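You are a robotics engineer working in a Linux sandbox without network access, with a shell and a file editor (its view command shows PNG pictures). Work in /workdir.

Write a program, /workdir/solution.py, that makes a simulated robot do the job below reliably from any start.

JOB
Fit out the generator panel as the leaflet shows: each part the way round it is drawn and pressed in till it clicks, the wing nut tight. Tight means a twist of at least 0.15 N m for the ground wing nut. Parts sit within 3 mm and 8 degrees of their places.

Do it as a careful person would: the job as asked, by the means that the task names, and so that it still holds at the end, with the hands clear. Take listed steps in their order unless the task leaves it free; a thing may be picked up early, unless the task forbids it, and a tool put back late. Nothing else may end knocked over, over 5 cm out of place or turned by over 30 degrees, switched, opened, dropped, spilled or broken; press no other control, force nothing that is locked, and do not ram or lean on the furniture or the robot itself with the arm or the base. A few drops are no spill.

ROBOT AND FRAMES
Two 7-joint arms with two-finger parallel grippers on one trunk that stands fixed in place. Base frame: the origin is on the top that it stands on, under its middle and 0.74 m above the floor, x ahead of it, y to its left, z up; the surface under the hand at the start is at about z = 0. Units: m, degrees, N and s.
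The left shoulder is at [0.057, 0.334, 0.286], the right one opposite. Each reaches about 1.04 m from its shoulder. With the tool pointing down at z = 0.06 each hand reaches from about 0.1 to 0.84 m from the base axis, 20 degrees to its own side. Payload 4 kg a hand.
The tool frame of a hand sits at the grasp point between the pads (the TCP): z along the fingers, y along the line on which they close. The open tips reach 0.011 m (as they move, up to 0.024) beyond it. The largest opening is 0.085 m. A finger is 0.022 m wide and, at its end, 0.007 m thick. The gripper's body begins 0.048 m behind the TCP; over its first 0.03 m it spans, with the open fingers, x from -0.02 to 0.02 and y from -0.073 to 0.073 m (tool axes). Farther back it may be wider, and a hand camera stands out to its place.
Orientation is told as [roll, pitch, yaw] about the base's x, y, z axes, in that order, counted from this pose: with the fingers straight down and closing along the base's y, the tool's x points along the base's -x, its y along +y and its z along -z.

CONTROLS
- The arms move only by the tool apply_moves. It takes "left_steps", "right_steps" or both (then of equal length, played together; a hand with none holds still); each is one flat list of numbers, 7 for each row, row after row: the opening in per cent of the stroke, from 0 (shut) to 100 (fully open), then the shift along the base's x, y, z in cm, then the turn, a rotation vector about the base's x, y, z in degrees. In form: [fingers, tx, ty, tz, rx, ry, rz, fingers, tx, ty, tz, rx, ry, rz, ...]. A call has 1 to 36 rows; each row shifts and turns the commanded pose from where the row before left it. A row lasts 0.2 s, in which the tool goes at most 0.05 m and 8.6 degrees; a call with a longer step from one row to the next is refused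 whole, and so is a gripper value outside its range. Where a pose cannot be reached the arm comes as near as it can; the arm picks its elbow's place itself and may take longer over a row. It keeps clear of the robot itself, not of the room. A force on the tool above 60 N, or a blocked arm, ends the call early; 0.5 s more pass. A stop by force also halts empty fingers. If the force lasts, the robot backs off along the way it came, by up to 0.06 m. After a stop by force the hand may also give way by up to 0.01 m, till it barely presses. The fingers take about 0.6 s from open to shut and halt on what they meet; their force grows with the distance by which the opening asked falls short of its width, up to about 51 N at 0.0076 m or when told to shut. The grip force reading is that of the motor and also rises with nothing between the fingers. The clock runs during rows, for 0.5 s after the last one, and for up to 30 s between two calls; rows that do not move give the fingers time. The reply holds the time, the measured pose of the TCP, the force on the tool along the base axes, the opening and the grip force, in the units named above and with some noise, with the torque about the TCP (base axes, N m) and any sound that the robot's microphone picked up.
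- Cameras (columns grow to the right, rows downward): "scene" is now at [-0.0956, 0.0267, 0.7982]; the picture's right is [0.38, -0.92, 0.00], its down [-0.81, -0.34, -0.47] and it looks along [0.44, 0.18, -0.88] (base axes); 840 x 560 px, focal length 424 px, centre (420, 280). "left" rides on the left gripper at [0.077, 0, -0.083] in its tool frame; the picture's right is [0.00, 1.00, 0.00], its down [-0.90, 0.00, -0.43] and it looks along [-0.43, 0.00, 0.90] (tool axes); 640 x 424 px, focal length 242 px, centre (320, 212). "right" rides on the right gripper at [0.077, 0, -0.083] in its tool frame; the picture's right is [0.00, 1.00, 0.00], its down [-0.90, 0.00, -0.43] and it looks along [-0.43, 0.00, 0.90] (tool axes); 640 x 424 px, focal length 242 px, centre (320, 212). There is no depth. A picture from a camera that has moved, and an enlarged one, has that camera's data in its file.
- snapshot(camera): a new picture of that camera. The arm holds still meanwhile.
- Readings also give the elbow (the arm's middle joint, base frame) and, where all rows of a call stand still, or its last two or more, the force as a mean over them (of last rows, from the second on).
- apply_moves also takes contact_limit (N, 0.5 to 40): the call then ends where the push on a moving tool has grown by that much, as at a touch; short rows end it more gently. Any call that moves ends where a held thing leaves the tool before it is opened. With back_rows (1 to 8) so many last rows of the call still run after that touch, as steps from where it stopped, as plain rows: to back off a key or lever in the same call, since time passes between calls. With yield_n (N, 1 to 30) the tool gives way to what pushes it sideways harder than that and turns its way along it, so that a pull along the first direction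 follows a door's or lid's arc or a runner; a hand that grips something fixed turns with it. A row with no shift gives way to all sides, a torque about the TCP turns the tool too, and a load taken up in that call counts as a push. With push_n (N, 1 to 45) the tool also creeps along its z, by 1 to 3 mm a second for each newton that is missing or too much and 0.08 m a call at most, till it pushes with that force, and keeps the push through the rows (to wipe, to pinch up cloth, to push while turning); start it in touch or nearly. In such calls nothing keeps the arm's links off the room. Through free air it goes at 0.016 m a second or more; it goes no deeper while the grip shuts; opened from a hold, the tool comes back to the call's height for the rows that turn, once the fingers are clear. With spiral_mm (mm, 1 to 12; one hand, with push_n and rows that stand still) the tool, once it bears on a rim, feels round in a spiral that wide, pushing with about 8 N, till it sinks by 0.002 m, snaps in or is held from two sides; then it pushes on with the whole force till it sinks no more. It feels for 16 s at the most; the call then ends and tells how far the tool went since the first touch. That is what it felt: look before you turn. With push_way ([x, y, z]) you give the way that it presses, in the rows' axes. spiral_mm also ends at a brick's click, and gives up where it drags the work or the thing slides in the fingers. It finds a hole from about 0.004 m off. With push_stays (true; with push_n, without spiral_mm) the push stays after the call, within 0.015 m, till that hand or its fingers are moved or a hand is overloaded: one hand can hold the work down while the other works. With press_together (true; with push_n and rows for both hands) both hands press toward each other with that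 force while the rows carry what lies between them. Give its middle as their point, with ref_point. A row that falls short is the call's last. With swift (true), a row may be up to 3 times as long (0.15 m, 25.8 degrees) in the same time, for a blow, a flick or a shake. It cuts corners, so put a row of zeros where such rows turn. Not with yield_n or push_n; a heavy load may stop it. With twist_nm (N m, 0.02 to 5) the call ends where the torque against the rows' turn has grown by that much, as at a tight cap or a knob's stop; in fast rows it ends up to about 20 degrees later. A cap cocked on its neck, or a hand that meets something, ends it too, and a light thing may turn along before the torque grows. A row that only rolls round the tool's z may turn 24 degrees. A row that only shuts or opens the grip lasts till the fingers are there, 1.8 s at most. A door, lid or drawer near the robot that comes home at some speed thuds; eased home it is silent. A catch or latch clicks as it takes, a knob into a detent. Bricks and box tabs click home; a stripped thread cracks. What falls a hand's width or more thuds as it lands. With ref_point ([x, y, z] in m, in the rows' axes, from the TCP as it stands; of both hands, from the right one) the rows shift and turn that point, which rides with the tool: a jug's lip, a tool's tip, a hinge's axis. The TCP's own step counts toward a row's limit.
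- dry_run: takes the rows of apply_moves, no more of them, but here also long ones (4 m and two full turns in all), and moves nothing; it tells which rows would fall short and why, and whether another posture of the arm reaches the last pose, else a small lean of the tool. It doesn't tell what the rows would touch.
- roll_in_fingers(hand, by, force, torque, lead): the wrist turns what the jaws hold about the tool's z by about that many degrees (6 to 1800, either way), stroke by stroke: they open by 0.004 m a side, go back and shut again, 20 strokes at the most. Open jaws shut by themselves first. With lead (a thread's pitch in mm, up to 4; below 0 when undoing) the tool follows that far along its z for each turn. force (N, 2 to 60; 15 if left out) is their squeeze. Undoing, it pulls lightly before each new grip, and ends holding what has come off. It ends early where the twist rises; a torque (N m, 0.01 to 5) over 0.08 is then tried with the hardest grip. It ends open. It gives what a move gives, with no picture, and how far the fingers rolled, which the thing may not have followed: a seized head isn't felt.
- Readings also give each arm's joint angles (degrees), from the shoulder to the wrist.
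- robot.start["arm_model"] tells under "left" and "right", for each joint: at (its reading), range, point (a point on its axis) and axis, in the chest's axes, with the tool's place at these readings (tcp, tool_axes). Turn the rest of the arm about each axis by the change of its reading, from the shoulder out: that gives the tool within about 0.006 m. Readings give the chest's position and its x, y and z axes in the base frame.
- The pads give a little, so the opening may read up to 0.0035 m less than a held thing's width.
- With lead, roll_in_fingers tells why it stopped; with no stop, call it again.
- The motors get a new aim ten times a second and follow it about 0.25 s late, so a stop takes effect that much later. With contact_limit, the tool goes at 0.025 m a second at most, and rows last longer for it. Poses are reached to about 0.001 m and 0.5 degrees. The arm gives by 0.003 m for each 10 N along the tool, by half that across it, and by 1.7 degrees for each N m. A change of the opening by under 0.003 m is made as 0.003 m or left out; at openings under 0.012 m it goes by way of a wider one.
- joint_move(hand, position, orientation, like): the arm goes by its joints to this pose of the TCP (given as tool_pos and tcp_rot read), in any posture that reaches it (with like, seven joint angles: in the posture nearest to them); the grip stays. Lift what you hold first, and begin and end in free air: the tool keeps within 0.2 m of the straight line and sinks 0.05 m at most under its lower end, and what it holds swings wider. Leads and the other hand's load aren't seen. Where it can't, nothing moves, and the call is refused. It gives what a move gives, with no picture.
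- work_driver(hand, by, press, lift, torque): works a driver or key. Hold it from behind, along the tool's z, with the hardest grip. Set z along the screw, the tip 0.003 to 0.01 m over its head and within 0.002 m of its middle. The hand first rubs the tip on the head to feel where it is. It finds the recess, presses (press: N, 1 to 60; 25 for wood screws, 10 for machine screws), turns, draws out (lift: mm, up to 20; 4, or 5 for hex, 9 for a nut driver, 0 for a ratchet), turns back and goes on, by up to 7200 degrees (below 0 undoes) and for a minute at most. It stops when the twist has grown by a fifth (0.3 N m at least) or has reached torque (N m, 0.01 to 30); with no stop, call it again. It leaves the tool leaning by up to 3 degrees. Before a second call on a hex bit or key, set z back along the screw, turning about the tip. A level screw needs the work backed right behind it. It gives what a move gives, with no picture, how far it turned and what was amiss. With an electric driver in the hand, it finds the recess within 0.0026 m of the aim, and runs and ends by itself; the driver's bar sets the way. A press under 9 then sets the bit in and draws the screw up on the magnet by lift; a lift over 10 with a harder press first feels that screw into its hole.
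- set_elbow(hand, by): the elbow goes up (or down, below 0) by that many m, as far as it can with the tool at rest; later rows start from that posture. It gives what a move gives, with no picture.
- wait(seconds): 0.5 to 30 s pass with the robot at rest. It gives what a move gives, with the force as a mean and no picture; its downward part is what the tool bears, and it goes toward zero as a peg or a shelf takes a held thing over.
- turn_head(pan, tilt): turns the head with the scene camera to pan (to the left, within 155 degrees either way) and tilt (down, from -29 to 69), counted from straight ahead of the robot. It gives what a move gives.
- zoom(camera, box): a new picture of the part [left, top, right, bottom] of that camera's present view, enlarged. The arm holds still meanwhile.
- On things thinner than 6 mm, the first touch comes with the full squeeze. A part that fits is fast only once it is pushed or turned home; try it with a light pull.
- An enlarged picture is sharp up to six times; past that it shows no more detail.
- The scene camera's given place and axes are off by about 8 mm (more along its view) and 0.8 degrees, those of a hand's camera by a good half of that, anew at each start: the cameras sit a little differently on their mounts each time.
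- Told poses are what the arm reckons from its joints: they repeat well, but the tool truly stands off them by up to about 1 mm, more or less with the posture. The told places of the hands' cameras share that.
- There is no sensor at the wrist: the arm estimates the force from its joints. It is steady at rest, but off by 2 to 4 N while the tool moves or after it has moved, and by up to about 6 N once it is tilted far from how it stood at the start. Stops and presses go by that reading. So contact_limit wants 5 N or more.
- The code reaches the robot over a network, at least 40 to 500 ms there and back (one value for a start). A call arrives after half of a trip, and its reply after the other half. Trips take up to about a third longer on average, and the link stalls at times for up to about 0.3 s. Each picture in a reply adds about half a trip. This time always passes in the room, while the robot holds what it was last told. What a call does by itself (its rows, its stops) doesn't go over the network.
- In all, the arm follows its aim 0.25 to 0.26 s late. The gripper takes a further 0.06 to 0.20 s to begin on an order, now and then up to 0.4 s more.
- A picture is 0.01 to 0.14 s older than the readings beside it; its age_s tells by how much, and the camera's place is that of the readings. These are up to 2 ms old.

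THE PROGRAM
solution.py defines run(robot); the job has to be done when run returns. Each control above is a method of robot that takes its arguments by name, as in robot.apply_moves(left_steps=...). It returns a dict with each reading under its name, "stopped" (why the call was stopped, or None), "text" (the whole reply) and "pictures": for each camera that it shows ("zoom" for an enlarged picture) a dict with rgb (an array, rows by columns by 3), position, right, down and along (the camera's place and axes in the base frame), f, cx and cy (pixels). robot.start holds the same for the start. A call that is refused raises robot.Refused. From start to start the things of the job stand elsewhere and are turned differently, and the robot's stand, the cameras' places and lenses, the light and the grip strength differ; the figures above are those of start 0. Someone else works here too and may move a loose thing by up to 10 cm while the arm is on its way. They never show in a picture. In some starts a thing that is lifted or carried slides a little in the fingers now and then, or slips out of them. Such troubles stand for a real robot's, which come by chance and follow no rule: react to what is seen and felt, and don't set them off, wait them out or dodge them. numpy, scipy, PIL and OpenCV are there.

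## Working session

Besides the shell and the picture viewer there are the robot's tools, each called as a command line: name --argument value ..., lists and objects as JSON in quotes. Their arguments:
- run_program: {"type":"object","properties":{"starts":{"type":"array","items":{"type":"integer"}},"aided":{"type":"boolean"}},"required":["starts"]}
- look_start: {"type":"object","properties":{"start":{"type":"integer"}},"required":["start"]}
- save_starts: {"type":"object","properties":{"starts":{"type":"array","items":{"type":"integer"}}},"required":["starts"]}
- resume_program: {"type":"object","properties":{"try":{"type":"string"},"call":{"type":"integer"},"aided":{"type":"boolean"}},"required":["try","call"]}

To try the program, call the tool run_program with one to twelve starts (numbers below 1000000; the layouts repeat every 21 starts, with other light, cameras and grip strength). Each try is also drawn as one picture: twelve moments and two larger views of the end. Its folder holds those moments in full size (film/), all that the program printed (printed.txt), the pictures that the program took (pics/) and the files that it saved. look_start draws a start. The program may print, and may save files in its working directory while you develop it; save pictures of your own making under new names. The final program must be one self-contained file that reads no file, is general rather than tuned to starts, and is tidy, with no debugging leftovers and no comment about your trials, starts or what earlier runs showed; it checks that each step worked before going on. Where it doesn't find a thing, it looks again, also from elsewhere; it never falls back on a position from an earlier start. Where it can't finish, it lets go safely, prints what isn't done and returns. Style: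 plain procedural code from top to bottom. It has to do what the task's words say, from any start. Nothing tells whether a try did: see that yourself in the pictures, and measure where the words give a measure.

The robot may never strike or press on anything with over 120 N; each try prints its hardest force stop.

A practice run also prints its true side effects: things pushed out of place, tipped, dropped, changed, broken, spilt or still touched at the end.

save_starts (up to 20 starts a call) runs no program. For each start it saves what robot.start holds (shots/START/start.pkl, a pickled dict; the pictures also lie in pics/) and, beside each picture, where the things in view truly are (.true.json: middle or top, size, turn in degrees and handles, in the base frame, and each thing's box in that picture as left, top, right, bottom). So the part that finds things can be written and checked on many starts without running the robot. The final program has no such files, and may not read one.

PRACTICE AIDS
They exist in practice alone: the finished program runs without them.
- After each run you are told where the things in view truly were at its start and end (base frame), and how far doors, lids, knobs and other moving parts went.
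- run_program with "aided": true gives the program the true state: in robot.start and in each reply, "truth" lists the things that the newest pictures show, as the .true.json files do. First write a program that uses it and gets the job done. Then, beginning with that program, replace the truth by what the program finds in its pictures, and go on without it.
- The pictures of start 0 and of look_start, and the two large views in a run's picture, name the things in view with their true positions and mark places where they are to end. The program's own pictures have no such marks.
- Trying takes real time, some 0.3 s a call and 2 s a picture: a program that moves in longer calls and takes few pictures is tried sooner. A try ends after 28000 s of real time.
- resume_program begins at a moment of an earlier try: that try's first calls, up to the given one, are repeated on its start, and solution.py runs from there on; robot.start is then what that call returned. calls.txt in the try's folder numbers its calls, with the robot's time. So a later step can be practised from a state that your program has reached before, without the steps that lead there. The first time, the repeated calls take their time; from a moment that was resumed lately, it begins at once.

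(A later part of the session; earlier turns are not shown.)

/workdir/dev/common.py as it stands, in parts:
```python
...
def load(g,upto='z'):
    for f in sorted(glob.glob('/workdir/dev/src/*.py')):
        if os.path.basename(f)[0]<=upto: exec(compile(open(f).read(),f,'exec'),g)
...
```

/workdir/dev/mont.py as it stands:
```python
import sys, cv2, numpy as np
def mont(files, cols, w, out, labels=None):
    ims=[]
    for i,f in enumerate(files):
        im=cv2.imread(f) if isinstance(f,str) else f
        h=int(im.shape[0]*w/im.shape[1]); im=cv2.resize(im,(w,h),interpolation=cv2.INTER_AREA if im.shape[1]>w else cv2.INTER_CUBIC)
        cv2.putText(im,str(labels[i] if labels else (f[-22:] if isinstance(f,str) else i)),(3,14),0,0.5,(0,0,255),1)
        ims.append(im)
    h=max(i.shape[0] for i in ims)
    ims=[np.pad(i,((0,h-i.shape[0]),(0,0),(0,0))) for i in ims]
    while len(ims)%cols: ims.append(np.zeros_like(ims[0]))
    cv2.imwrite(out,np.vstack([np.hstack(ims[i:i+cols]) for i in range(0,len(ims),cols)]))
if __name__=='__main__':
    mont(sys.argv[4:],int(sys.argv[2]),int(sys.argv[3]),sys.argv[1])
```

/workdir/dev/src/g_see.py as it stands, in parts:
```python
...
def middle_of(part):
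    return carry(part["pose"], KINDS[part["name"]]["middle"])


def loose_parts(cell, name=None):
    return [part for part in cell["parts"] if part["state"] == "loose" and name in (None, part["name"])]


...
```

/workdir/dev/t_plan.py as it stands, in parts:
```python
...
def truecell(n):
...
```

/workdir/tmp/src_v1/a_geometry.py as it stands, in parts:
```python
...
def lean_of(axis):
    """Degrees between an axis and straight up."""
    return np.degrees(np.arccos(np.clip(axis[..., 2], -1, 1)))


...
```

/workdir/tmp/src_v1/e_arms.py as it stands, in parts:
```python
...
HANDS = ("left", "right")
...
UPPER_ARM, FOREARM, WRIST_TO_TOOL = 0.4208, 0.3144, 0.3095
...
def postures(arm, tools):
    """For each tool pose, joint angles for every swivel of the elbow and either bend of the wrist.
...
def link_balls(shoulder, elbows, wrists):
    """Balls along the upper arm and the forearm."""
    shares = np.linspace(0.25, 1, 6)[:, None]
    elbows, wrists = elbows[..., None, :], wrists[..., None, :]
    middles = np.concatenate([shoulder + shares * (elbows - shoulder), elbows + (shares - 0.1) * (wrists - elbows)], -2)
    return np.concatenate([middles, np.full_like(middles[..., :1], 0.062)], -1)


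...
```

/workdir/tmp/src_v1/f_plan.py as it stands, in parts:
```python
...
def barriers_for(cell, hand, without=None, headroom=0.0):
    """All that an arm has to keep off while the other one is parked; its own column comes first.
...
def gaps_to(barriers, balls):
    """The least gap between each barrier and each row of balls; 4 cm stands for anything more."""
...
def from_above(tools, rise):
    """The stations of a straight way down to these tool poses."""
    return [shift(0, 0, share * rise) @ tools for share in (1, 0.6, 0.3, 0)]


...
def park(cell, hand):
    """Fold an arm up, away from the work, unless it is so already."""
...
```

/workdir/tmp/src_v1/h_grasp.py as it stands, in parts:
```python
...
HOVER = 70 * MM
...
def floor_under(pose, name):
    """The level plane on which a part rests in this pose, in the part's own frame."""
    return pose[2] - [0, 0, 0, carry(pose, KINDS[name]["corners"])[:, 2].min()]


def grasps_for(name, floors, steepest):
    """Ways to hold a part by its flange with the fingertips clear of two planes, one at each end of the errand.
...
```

```bash
cd /workdir/dev; python3 t_none.py 15:breaker 19:square 20:nut; grep -n "def \|^[A-Z]" common.py; cat common.py; ls ../shots | tr '\n' ' '
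```

```text
== 15 {'left': np.float64(-160.0), 'right': np.float64(-20.0)} [0.3 0.3] -90.0 0.46500000000000064
reset breaker [141. 331.  10.] panel frame [ -31. -154.  -32.] yaw 120.0 axis [-0.49  0.85  0.18]
   left dist 0.081
     w 34 n 20 reach 6 clear 0 both 0 ok 0 blockers [(0, 18), (11, 2)] best gap -6.1 leans []
   right dist 0.666
     w 34 n 20 reach 12 clear 0 both 0 ok 0 blockers [(1, 12), (6, 6), (11, 2)] best gap -6.1 leans []
reset breaker [105. -78.  10.] panel frame [ 378. -190.  -32.] yaw 174.0 axis [-0.98  0.1   0.18]
   left dist 0.411
     w 34 n 20 reach 20 clear 8 both 8 ok 8 blockers [(2, 1), (15, 2), (16, 8), (24, 1)] best gap 4.1 leans [4, 16, 28, 40]
   right dist 0.256
     w 34 n 20 reach 20 clear 8 both 8 ok 8 blockers [(2, 1), (15, 2), (16, 8), (24, 1)] best gap 4.1 leans [4, 16, 28, 40]
== 19 {'left': np.float64(-60.0), 'right': np.float64(20.0)} [0.4 0. ] -180.0 0.47000000000000064
square outlet [821. -81.  16.] panel frame [-421.   87.  -26.] yaw 155.0 axis [0. 0. 1.]
   left dist 0.865
     w 40 n 18 reach 4 clear 15 both 3 ok 3 blockers [(4, 2), (26, 1)] best gap 17.6 leans [36, 48]
     w 40 n 18 reach 0 clear 17 both 0 ok 0 blockers [(20, 1)] best gap -1000.0 leans []
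   right dist 0.801
     w 40 n 18 reach 6 clear 15 both 5 ok 3 blockers [(4, 2), (26, 1)] best gap 19.1 leans [36, 48]
     w 40 n 18 reach 6 clear 17 both 6 ok 0 blockers [(20, 1)] best gap 19.1 leans []
square outlet [907.  70.  16.] panel frame [-507.  -64.  -26.] yaw -62.0 axis [0. 0. 1.]
   left dist 0.886
     w 40 n 18 reach 0 clear 18 both 0 ok 0 blockers [] best gap -1000.0 leans []
     w 40 n 18 reach 0 clear 18 both 0 ok 0 blockers [] best gap -1000.0 leans []
   right dist 0.937
     w 40 n 18 reach 0 clear 18 both 0 ok 0 blockers [] best gap -1000.0 leans []
     w 40 n 18 reach 2 clear 18 both 2 ok 0 blockers [] best gap 16.4 leans []
== 20 {'left': np.float64(20.0), 'right': np.float64(-60.0)} [ 0.5 -0. ] 0.0 0.46500000000000064
ground wing nut [725.  72.   8.] panel frame [226.  77. -33.] yaw 114.0 axis [0. 0. 1.]
   left dist 0.713
     w 17 n 10 reach 6 clear 0 both 0 ok 0 blockers [(11, 10)] best gap -5.4 leans []
   right dist 0.777
     w 17 n 10 reach 0 clear 0 both 0 ok 0 blockers [(11, 10)] best gap -1000.0 leans []
4:def load(g,upto='z'):
7:def oldview(g,c,cal=np.eye(4)):
12:def overlay(g,view,items,k=1,screens=()):
import sys,glob,pickle,os,json
import numpy as np, cv2
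np.set_printoptions(precision=4,suppress=True,linewidth=170)
def load(g,upto='z'):
    for f in sorted(glob.glob('/workdir/dev/src/*.py')):
        if os.path.basename(f)[0]<=upto: exec(compile(open(f).read(),f,'exec'),g)
def oldview(g,c,cal=np.eye(4)):
    from scipy.spatial.transform import Rotation
    R=Rotation.from_matrix(np.c_[c['right'],c['down'],c['along']]).as_matrix()
    T=g['frame'](R,c['position'])
    return dict(told=T,pose=T@cal,f=c['f'],centre=np.array([c['cx'],c['cy']]),rgb=c['rgb'],image=cv2.GaussianBlur(c['rgb'].astype(np.float32),(0,0),0.7),hand=c.get('hand'),tag=c.get('tag'),S=c.get('S'))
def overlay(g,view,items,k=1,screens=()):
    im=np.ascontiguousarray((view['rgb'] if 'rgb' in view else view['image'].astype(np.uint8))[:,:,::-1])
    if k!=1: im=cv2.resize(im,None,fx=k,fy=k,interpolation=cv2.INTER_CUBIC)
    for shape,pose in items:
        ch=g['outline_points'](shape,pose,view,screens)
        for u in g['project'](view,g['carry'](pose,shape['points'][ch])):
            cv2.circle(im,tuple(int(a*k*16-8) for a in u),18,(255,0,255),-1,cv2.LINE_AA,4)
    return im
sys.path.insert(0,'/workdir/dev')
from mont import mont
0 1 10 11 12 13 14 15 16 17 18 19 2 20 21 22 23 24 25 26 27 28 29 3 30 31 32 33 34 35 36 37 38 39 4 5 6 7 8 9 
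```

```bash
cd /workdir/dev; python3 - <<'E'
from common import *
ims=[cv2.imread(f'/workdir/shots/{n}/pics/000_scene.png') for n in (15,36,19,20)]
mont(ims,2,840,'/workdir/tmp/m.png',['15','36','19','20'])
E
python3 - <<'E'
import json
for n in (15,36):
    for t in json.load(open(f'/workdir/shots/{n}/pics/000_scene.true.json'))['things']:
        if 'breaker' in t['name'] : print(n,t)
E
```

```text
15 {'name': 'reset breaker', 'centre': [0.141, 0.331, 0.011], 'size': [0.022, 0.034, 0.035], 'yaw': 120.0, 'tilt': 79, 'foot_top_z': [-0.003, 0.025], 'box': [425, 247, 437, 262]}
15 {'name': 'reset breaker', 'centre': [0.105, -0.078, 0.011], 'size': [0.022, 0.034, 0.035], 'yaw': 174.0, 'tilt': 79, 'foot_top_z': [-0.003, 0.025], 'box': [520, 376, 539, 395]}
36 {'name': 'reset breaker', 'centre': [0.141, 0.331, 0.011], 'size': [0.022, 0.034, 0.035], 'yaw': 120.0, 'tilt': 79, 'foot_top_z': [-0.003, 0.025], 'box': [336, 292, 352, 309]}
36 {'name': 'reset breaker', 'centre': [0.105, -0.078, 0.011], 'size': [0.022, 0.034, 0.035], 'yaw': 174.0, 'tilt': 79, 'foot_top_z': [-0.003, 0.025], 'box': [494, 382, 513, 402]}
```

View /workdir/tmp/m.png

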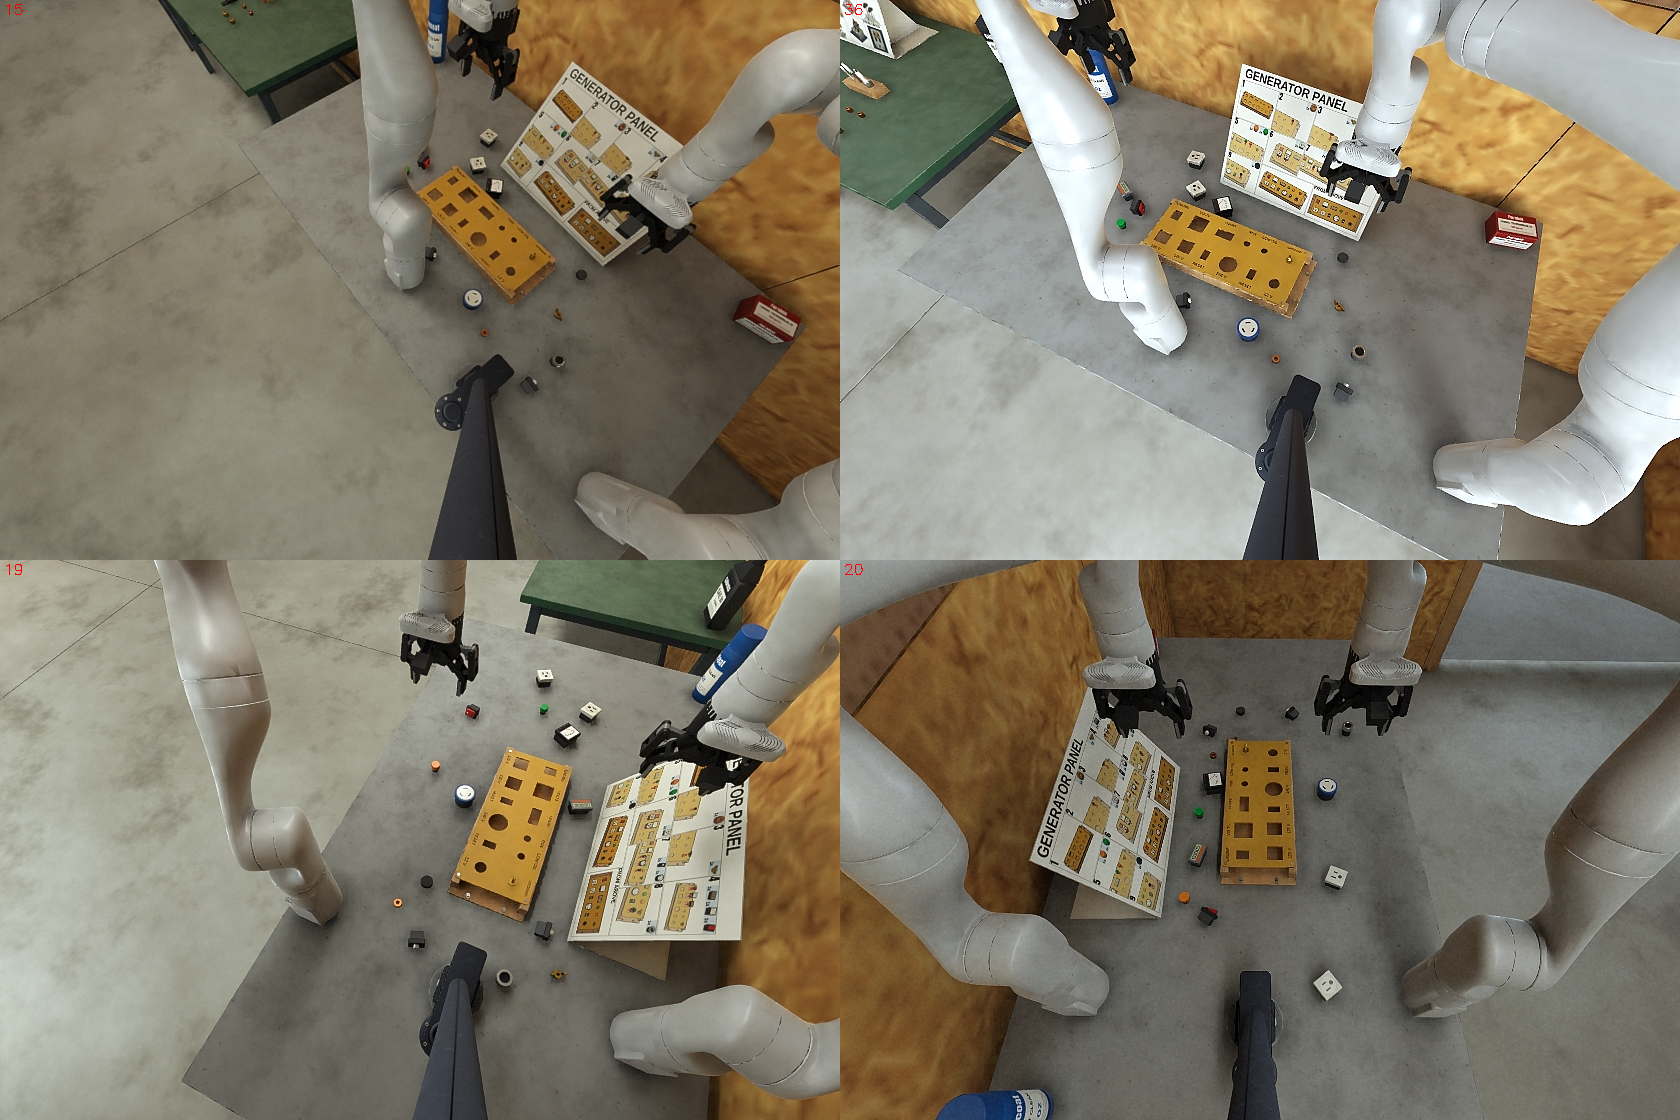

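```bash
cd /workdir; grep -h "REFUSED" runs/*/printed.txt | cut -c1-260 | sort | uniq -c | sort -rn | head; grep -h "pick_up\|press \| ! " runs/014_start1/printed.txt | cut -c1-170 | head -90
```

```text
     17 [ 658.7]    REFUSED joint_move it found no way there; nothing moved
      3 [ 654.9]    REFUSED joint_move it found no way there; nothing moved
      1 share 1 right [ 29.  35. -26.  76. -65. -20. -34.] -> [ 33.  44. -14.  80.  -7.  74. -42.] dev 0.15 sink 0.00 REFUSED it found no way there; nothing moved
      1 share 0.75 right [ 29.  35. -26.  76. -65. -20. -34.] -> [ 32.  42. -17.  79. -21.  50. -40.] dev 0.09 sink 0.00 REFUSED it found no way there; nothing moved
      1 share 0.5 right [ 29.  35. -26.  76. -65. -20. -34.] -> [ 31.  40. -20.  78. -36.  27. -38.] dev 0.04 sink 0.00 REFUSED it found no way there; nothing moved
      1 only 5 right [ 29.  35. -26.  76. -65. -20. -34.] -> [ 29.  35. -26.  76. -65.  74. -34.] dev 0.10 sink 0.03 REFUSED it found no way there; nothing moved
      1 again right [ 29.  35. -26.  76. -65. -20. -34.] -> [ 33.  44. -14.  80.  -7.  74. -42.] dev 0.15 sink 0.00 REFUSED it found no way there; nothing moved
[ 121.5] pick_up True F [-0.6 -1.8 -1.5] gap 18.0 width 17.4
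[ 132.8]    press 8 {} z 72.0 -> 72.1 [654.2  30.3] F [-1.9 -0.7  4.9] gap 18.0 
[ 158.4] pick_up True F [ 0.  -0.8 -0.1] gap 16.7 width 16.9
[ 172.5]    press 8 {} z 86.5 -> 86.5 [654.6  30.8] F [3.3 0.2 3. ] gap 16.7 
[ 359.7]    ! apply_moves stopped in row 5 (left hand): the torque grew by the amount asked; the commanded pose is now the measured one None
[ 436.3]    ! apply_moves stopped in row 2 (left hand): the torque grew by the amount asked; the commanded pose is now the measured one None
[ 490.7]    ! apply_moves stopped in row 4 (left hand): the held thing left the tool; the commanded pose is now the measured one None
[ 490.7] pick_up True F [ 0.3  0.5 -2.3] gap 30.7 width 50.0
[ 520.2] pick_up True F [ 0.3 -1.6 -0.4] gap 49.9 width 50.0
[ 534.6]    press 8 {} z 67.8 -> 69.1 [480.9  31. ] F [-0.2  0.9  2.4] gap 49.9 
[ 537.1]    ! apply_moves None snap
[ 538.2]    press 28 {} z 65.4 -> 65.4 [480.4  30.8] F [-4.3  2.2 12.3] gap 49.9 snap
[ 556.7] pick_up True F [-1.9 -0.1 -0.6] gap 48.0 width 48.0
[ 571.5]    press 8 {} z 72.7 -> 72.5 [405.3  31.5] F [-1.6 -0.9  0.7] gap 48.0 
[ 575.3]    press 28 {} z 65.7 -> 65.9 [406.   30.8] F [ 1.  -0.1  9.9] gap 48.0 
[ 577.8]    ! apply_moves None snap
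[ 579.0]    press 45 {} z 63.9 -> 63.9 [405.7  31. ] F [-2.3  3.2 17.9] gap 48.0 snap
[ 603.6] pick_up True F [-0.5 -0.6 -1.1] gap 34.1 width 34.0
[ 647.9] pick_up True F [-0.4  0.5 -0.8] gap 34.1 width 34.0
[ 694.9] pick_up True F [-0.1 -0.3 -1.1] gap 34.1 width 34.0
[ 711.0]    press 8 {} z 69.9 -> 70.0 [346.9  31.6] F [-2.3 -2.6  3.7] gap 34.1 
[ 713.5]    ! apply_moves None snap
[ 714.8]    press 28 {} z 69.0 -> 69.0 [346.6  31.3] F [-3.8 -5.3 12.1] gap 34.1 snap
[ 734.9] pick_up True F [-1.  -0.1 -1.1] gap 21.7 width 21.9
[ 749.8]    press 8 {} z 68.3 -> 68.4 [541.5  31.6] F [-1.9 -1.2  5.3] gap 21.7 
[ 752.5]    ! apply_moves None snap
[ 753.5]    press 28 {} z 67.3 -> 67.3 [541.   31.2] F [-5.9 -4.  13.7] gap 21.7 snap
[ 774.0] pick_up True F [-1.8 -0.1 -1.9] gap 22.0 width 21.9
[ 786.1]    press 8 {} z 68.2 -> 68.2 [589.   31.3] F [-3.5 -1.2  4.4] gap 22.0 
[ 788.7]    ! apply_moves None snap
[ 789.8]    press 28 {} z 67.0 -> 67.0 [588.8  31.4] F [-8.5 -3.9 14.8] gap 22.0 snap
[ 816.1] pick_up True F [ 1.4 -2.7  1. ] gap 40.0 width 40.0
[ 830.7]    press 8 {} z 75.6 -> 76.1 [345.1 -40.9] F [-1.2  0.1  1.5] gap 40.0 
[ 834.3]    press 28 {} z 66.9 -> 67.0 [346.  -41.4] F [-1.7  1.4 11.9] gap 40.0 
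[ 836.9]    ! apply_moves None snap
[ 837.9]    press 45 {} z 65.8 -> 65.8 [345.5 -41. ] F [-2.7  3.1 17.6] gap 40.0 snap
[ 857.3] pick_up True F [-0.6 -0.6 -1.8] gap 40.0 width 40.0
[ 870.0]    press 8 {} z 75.7 -> 76.7 [409.9 -40.5] F [-0.5  0.2  2.4] gap 40.0 
[ 872.5]    ! apply_moves None snap
[ 873.6]    press 28 {} z 66.8 -> 66.8 [409.5 -41. ] F [-2.5  1.1 11.8] gap 40.0 snap
[ 898.3] pick_up True F [-0.4  1.  -3.2] gap 34.1 width 34.0
[ 934.6] pick_up True F [-0.3 -0.7 -1.7] gap 34.1 width 34.0
[ 944.9]    press 8 {} z 67.8 -> 67.9 [463.8 -40.4] F [-1.7 -1.6  4.3] gap 34.1 
[ 948.6]    press 28 {} z 67.5 -> 67.7 [463.8 -40.4] F [-3.1 -3.6 13.5] gap 34.1 
[ 951.2]    ! apply_moves None snap
[ 952.3]    press 45 {} z 65.6 -> 65.7 [463.8 -40.9] F [-5.3 -6.1 19.3] gap 34.1 snap
[ 972.2] pick_up True F [-1.6  0.3 -2.8] gap 34.1 width 34.0
[ 996.2] pick_up True F [-0.6 -0.2 -1.4] gap 34.1 width 34.0
[1023.9] pick_up True F [-0.7 -0.8 -2.1] gap 34.1 width 34.0
[1060.4] pick_up True F [-0.6 -0.3 -1.7] gap 34.1 width 34.0
[1072.0]    press 8 {} z 68.3 -> 68.3 [587.9 -40.2] F [-2.6 -1.7  4.9] gap 34.1 
[1075.7]    press 28 {} z 68.1 -> 68.2 [587.9 -40.1] F [-6.9 -4.2 14.3] gap 34.1 
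[1078.3]    ! apply_moves None snap
[1079.5]    press 45 {} z 65.5 -> 65.5 [587.8 -40.7] F [-8.9 -6.8 23.8] gap 34.1 snap
[1105.9] pick_up True F [-2.8  0.  -2.9] gap 49.6 width 49.8
[1118.9]    press 8 {} z 93.2 -> 93.2 [522.9 -43.5] F [-2.  -0.1  4.5] gap 49.6 
[1123.8]    ! apply_moves stopped in row 12 (left hand): it sank and bears again, or is held from two sides; the commanded pose is now the measured one None
[1125.0]    press 8 {'spiral_mm': 3} z 68.6 -> 69.1 [523.8 -41.3] F [-2.1  0.2  1.5] gap 49.6 
[1128.7]    press 28 {} z 67.9 -> 68.1 [524.1 -41.2] F [-6.6  4.9 13.8] gap 49.6 
[1131.2]    ! apply_moves None snap
[1132.4]    press 45 {} z 66.2 -> 66.2 [523.7 -40.9] F [-7.6  6.  21.7] gap 49.6 snap
[1153.1] pick_up True F [ 0.4 -1.4 -1.4] gap 30.7 width 30.9
[1189.5] pick_up True F [-0.7 -0.8 -2.3] gap 30.7 width 30.9
[1201.6]    press 8 {} z 68.7 -> 68.7 [647.5 -41.1] F [-4.9 -1.5  4.4] gap 30.7 
[1205.3]    press 28 {} z 66.1 -> 66.1 [648.9 -40.3] F [-6.8 -3.  14.7] gap 30.1 
[1209.0]    press 45 {} z 66.0 -> 66.1 [648.9 -40.3] F [-12.2  -4.9  27.4] gap 30.1 
[1221.4]    ! apply_moves None snap
[1222.5]    press 28 {} z 77.6 -> 77.6 [645.6 -42.8] F [-9.8 -4.2 15.1] gap 14.9 snap
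[1244.5] pick_up True F [ 0.7 -0.7 -2. ] gap 25.7 width 26.9
[1254.3]    press 8 {} z 84.9 -> 84.5 [646.3 -37.7] F [-1.2  0.1  2.2] gap 26.7 
[1265.5]    ! apply_moves stopped in row 6 (left hand): it sank and bears again, or is held from two sides; the commanded pose is now the measured one None
[1266.7]    press 8 {'spiral_mm': 3} z 80.9 -> 80.9 [646.6 -37.5] F [-0.8 -1.9  0.1] gap 26.7 
[1269.3]    ! apply_moves None snap
[1270.5]    press 28 {} z 78.9 -> 78.9 [646.6 -37.5] F [-9.5  3.9 17. ] gap 26.7 snap
[1278.5] END real 1237 {'fit': 17, 'sight_plate': 1, 'find_work': 2, 'way_costs': 10, 'find_route': 3, 'ask': 2, 'swing': 3, 'look': 1, 'recognise': 32, 'search': 24, 'pl
```

```bash
cd /workdir/dev; python3 - <<'E'
from t_plan import *
cell=truecell(19);[park(cell,h) for h in HANDS]
part=[p for p in loose_parts(cell,'square outlet') if middle_of(p)[0]>0.9][0]
hand='right';arm=cell['arms'][hand];B=barriers_for(cell,hand,part);fl=floor_under(part['pose'],part['name'])
for width,grasps,costs in grasps_for(part['name'],[fl,fl],[70,70]):
    tools=part['pose']@grasps;way=from_above(tools,HOVER)
    J,E,S=(np.array(v) for v in zip(*[postures(arm,t) for t in way]))
    for k in np.flatnonzero(S.min(0).max(1)>0):
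        ok=np.flatnonzero(S.min(0)[k]>0)
        wr=tools[k,:3,3]-WRIST_TO_TOOL*tools[k,:3,2]
        g=gaps_to(B[1:],link_balls(arm['shoulder'],E[-1,k,ok],np.tile(wr,(len(ok),1))))
        print(round(lean_of(-tools[k,:3,2])),ok,S.min(0)[k,ok].round(),g.argmin(0)+1,(g.min(0)*1000).round(),J[-1,k,ok[len(ok)//2]].round())
print(cell['leaflet'][:2,3],len(B))
E
```

```text
60 [ 0  1  2  3  4  5  6  9 10 11 12 13 14 15 16 17 18 19 20 21 24 25 26 27 28 29] [27. 24. 20. 16. 12.  8.  3.  1.  6. 10. 13. 17. 21. 27. 24. 20. 16. 12.  8.  3.  1.  6. 10. 13. 17. 21.] [10 10 10 10 10 10 10 10 10 10 10 10 10 10 10 10 10 10 10 10 10 10 10 10 10 10] [  0.   1.   1.  -0.  -3.  -6. -11. -28. -34. -41. -46. -47. -56.   0.   1.   1.  -0.  -3.  -6. -11. -28. -34. -41. -46. -47. -56.] [ 45.  90.  68.  52.  42. -33.  75.]
48 [ 0  1  2  3  4  5  6 10 11 12 13 14 15 16 17 18 19 20 21 24 25 26 27 28 29] [22. 22. 22. 21. 18. 13.  5.  4.  9. 12. 14. 14. 22. 22. 22. 21. 18. 15. 12. 13. 15. 18. 22. 22. 22.] [10 10 10 10 10 10 10 10 10 10 10 10 10 10 10 10 10 10 10 10 10 10 10 10 10] [ -4.  -3.  -4.  -5.  -6.  -9. -12. -30. -34. -39. -44. -46.  -4.  -3.  -4.  -5.  -6.  -9. -12. -25. -30. -34. -39. -44. -46.] [ 39.  88.  70.  38.  78. -38.  41.]
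48 [ 0  1  2  3  4  5  6  7  8  9 10 11 12 13 14 15 16 17 18 19 20 21 25 26 27 28 29] [22. 22. 22. 21. 18. 15. 12. 11. 11. 13. 15. 18. 22. 22. 22. 22. 22. 22. 21. 18. 13.  5.  4.  9. 12. 14. 14.] [10 10 10 10 10 10 10 10 10 10 10 10 10 10 10 10 10 10 10 10 10 10 10 10 10 10 10] [ -4.  -3.  -4.  -5.  -6.  -9. -12. -16. -20. -25. -30. -34. -39. -44. -46.  -4.  -3.  -4.  -5.  -6.  -9. -12. -30. -34. -39. -44. -46.] [ 10.  85. -60.  38.  86.  31. -30.]
60 [ 0  1  2  3  4  5  6  9 10 11 12 13 14 15 16 17 18 19 20 21 24 25 26 27 28 29] [27. 24. 20. 16. 12.  8.  3.  1.  6. 10. 13. 17. 21. 27. 24. 20. 16. 12.  8.  3.  1.  6. 10. 13. 17. 21.] [10 10 10 10 10 10 10 10 10 10 10 10 10 10 10 10 10 10 10 10 10 10 10 10 10 10] [  0.   1.   1.  -0.  -3.  -6. -11. -28. -34. -41. -46. -47. -56.   0.   1.   1.  -0.  -3.  -6. -11. -28. -34. -41. -46. -47. -56.] [  45.   90.   68.   52.   42.  -33. -105.]
[ 0.394  -0.1735] 32
```

```bash
cd /workdir; grep -v "swing\|route\|twist" runs/014_start0/printed.txt | cut -c1-210 | grep -n "accessory port', " ; grep -v "swing\|route\|twist" runs/014_start0/printed.txt | cut -c1-210 | tail -42; grep -h "press 8\|set_in" runs/014_start0/printed.txt | cut -c1-130 | head -32
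```

```text
246:[ 944.0] === STEP ('accessory port', (148, -36, 0)) call 521
[ 934.1]    ! apply_moves stopped in row 12 (right hand): it sank and bears again, or is held from two sides; the commanded pose is now the measured one None
[ 934.9]    press 8 {'spiral_mm': 3} z 66.1 -> 66.9 [260.2 225.6] F [ 1.4 -0.3  0.2] gap 49.7 
[ 934.9] set_in True [ 2.9 -0.6  1.3] [-0.   0.1  0.1]
[ 937.9]    press 28 {} z 64.7 -> 65.4 [260.2 226.3] F [ 0.5 -7.8 17.3] gap 49.7 
[ 940.0]    ! apply_moves None snap
[ 940.8]    press 45 {} z 63.4 -> 63.4 [260.4 225.4] F [-0.1 -8.  22.6] gap 49.3 snap
[ 940.8] clicks_home True
[ 944.0] sits_right w104 True round outlet at [260.4 222.3  36.1] yaw 29.9 lean 0 | true round outlet d [ 1.4 -0.7  1.1] yaw 30.0 tilt 0
[ 944.0] STEP DONE round outlet
[ 944.0] === STEP ('accessory port', (148, -36, 0)) call 521
[ 944.0] plan right cost 2.9 direct True pitch 0
[ 949.2] recognise w106 [ 366. -235.   17.] accessory port at [ 368.9 -237.7   16.3] yaw 0.0 lean 0 | true accessory port d [ 1.9 -2.7 -0.7] yaw 137.0 tilt 0
[ 949.2] plan right cost 2.2 direct True pitch 0
[ 957.4] pick_up True F [-0.3  0.2  0.3] gap 30.1 width 30.9
[ 961.6] in hand w107 True [ 0.2 -3.4 -0. ] [0.6 0.  0. ] accessory port at [261.3 100.3 106.5] yaw 59.9 lean 1 | true accessory port d [4.3 0.3 0.5] yaw -165.0 tilt 0
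[ 961.6] aim [ 1.6 -1.3 -0. ] [-0.  0. -0.]
[ 967.9]    press 8 {} z 89.0 -> 89.0 [256.7 104.6] F [ 1.9 -0.4  2.1] gap 30.1 
[ 973.7]    ! apply_moves stopped in row 11 (right hand): it sank and bears again, or is held from two sides; the commanded pose is now the measured one None
[ 974.5]    press 8 {'spiral_mm': 3} z 68.0 -> 68.8 [259.6 104. ] F [ 0.7 -0.3  2.1] gap 30.1 
[ 974.5] set_in True [ 1.7 -1.9  2. ] [-0.1 -0.4 -0.2]
[ 976.6]    ! apply_moves None snap
[ 977.4]    ! apply_moves None pop
[ 977.4]    press 28 {} z 65.5 -> 66.3 [260.5 104.7] F [ 1.  -1.7 11.3] gap 30.1 snappop
[ 977.4] clicks_home True
[ 980.4] sits_right w108 True accessory port at [260.6 102.2  36.5] yaw 60.0 lean 0 | true accessory port d [ 1.6  0.2 -1.5] yaw -165.0 tilt 0
[ 980.4] STEP DONE accessory port
[ 980.4] === STEP ('dust cap', (148, -36, 11)) call 544
[ 980.4] plan right cost 3.8 direct True pitch 12
[ 984.4] recognise w110 [164. -91.   9.] dust cap at [168.  -90.4   8.6] yaw 0.0 lean 0 | true dust cap d [ 3.   0.6 -0.4] yaw 171.0 tilt 0
[ 984.4] plan right cost 3.5 direct True pitch 12
[ 992.1] pick_up True F [ 2.3 -0.9  0.9] gap 25.2 width 26.9
[ 996.1] in hand w111 True [ 2.  -1.8 -0.5] [-5.5  0.5 -0.9] dust cap at [260.8  99.5 124. ] yaw -0.7 lean 5 | true dust cap d [ 3.8  1.5 -1. ] yaw 171.0 tilt 0
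[ 996.1] aim [2.3 0.8 0.1] [-0.   0.   0.1]
[1001.6]    press 8 {} z 83.0 -> 83.9 [258.8 101. ] F [ 2.5 -0.2  2.1] gap 26.2 
[1019.6]    press 8 {'spiral_mm': 3} z 81.8 -> 82.5 [260.7  99.8] F [2.3 3.4 3. ] gap 26.2 
[1019.6] set_in True [ 1.7 -0.9  2. ] [ 0.8 -0.1  0.8]
[1021.8]    ! apply_moves None snap, snap
[1022.6]    press 28 {} z 79.0 -> 79.0 [260.2 101.9] F [-0.2  2.8 13.2] gap 26.2 snap, snap
[1022.6] clicks_home True
[1025.4] sits_right w112 True dust cap at [261.  102.2  55.1] yaw 0.1 lean 0 | true dust cap d [2.  0.2 1.1] yaw 171.0 tilt 0
[1025.4] STEP DONE dust cap
All parts are fitted.
[ 193.2]    press 8 {} z 79.3 -> 80.1 [330.6  95.5] F [4.3 2.5 3.2] gap 17.8 
[ 193.2] set_in True [ 1.7  0.1 10.1] [-0.2 -0.3 -0.4]
[ 217.7]    press 8 {} z 86.7 -> 86.7 [329.7  97.3] F [ 1.3 -1.7  3.9] gap 16.8 
[ 217.7] set_in True [ 0.5 -0.1  6.4] [ 0.1 -0.1  0.1]
[ 435.9]    press 8 {} z 67.0 -> 67.1 [327.3 270.2] F [-1.8  2.9  1.2] gap 50.0 
[ 435.9] set_in True [0.3 0.3 0.5] [-0.2 -0.  -0.1]
[ 465.6]    press 8 {} z 65.4 -> 65.4 [330.8 345.7] F [ 0.6 -0.1  0.7] gap 47.9 
[ 465.6] set_in True [-0.2  0.2  1. ] [ 0.3 -0.1 -0. ]
[ 504.0]    press 8 {} z 70.4 -> 70.5 [331.1 402.9] F [-0.3  2.   1.8] gap 33.9 
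[ 504.0] set_in True [-0.4  0.1  1.4] [-0.1  0.3  0.2]
[ 533.0]    press 8 {} z 68.3 -> 68.4 [331.2 207.3] F [-0.2 -0.3  1.9] gap 21.7 
[ 533.0] set_in True [ 0.2 -0.   0.3] [0.  0.2 0.1]
[ 596.2]    press 8 {} z 79.6 -> 79.6 [331.3 162.3] F [1.6 3.6 3.9] gap 22.0 
[ 613.2]    press 8 {'spiral_mm': 3} z 69.1 -> 69.6 [330.8 163.5] F [ 0.3 -0.4  2. ] gap 22.0 
[ 613.2] set_in True [0.5 0.9 1.4] [-1.7  0.1 -1. ]
[ 646.4]    press 8 {} z 70.7 -> 70.7 [257.9 407. ] F [ 2.9 -0.3 -1.3] gap 39.9 
[ 646.4] set_in True [-0.4  0.3  1.7] [0.2 0.1 0.2]
[ 680.7]    press 8 {} z 68.9 -> 69.2 [258.8 340.4] F [ 0.9  1.8 -0.4] gap 39.9 
[ 680.7] set_in True [-0.2  0.6  1.4] [ 0.2  0.  -0.1]
[ 748.3]    press 8 {} z 72.2 -> 72.4 [258.4 285.3] F [1.1 3.2 3.3] gap 33.9 
[ 748.3] set_in True [ 0.4 -0.3  5.6] [-0.2 -0.  -0. ]
[ 850.6]    press 8 {} z 86.1 -> 86.1 [260.  163.4] F [-0.4 -1.6  3.4] gap 22.0 
[ 856.9]    press 8 {'spiral_mm': 3} z 69.7 -> 70.1 [261.3 160.4] F [ 1.  -0.1  1.7] gap 22.0 
[ 856.9] set_in True [-1.5 -1.4  2.5] [-0.1 -1.4  0. ]
[ 928.7]    press 8 {} z 90.8 -> 90.7 [257.3 224.9] F [ 2.4 -2.7  2.8] gap 49.3 
[ 934.9]    press 8 {'spiral_mm': 3} z 66.1 -> 66.9 [260.2 225.6] F [ 1.4 -0.3  0.2] gap 49.7 
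[ 934.9] set_in True [ 2.9 -0.6  1.3] [-0.   0.1  0.1]
[ 967.9]    press 8 {} z 89.0 -> 89.0 [256.7 104.6] F [ 1.9 -0.4  2.1] gap 30.1 
[ 974.5]    press 8 {'spiral_mm': 3} z 68.0 -> 68.8 [259.6 104. ] F [ 0.7 -0.3  2.1] gap 30.1 
[ 974.5] set_in True [ 1.7 -1.9  2. ] [-0.1 -0.4 -0.2]
[1001.6]    press 8 {} z 83.0 -> 83.9 [258.8 101. ] F [ 2.5 -0.2  2.1] gap 26.2 
[1019.6]    press 8 {'spiral_mm': 3} z 81.8 -> 82.5 [260.7  99.8] F [2.3 3.4 3. ] gap 26.2 
```

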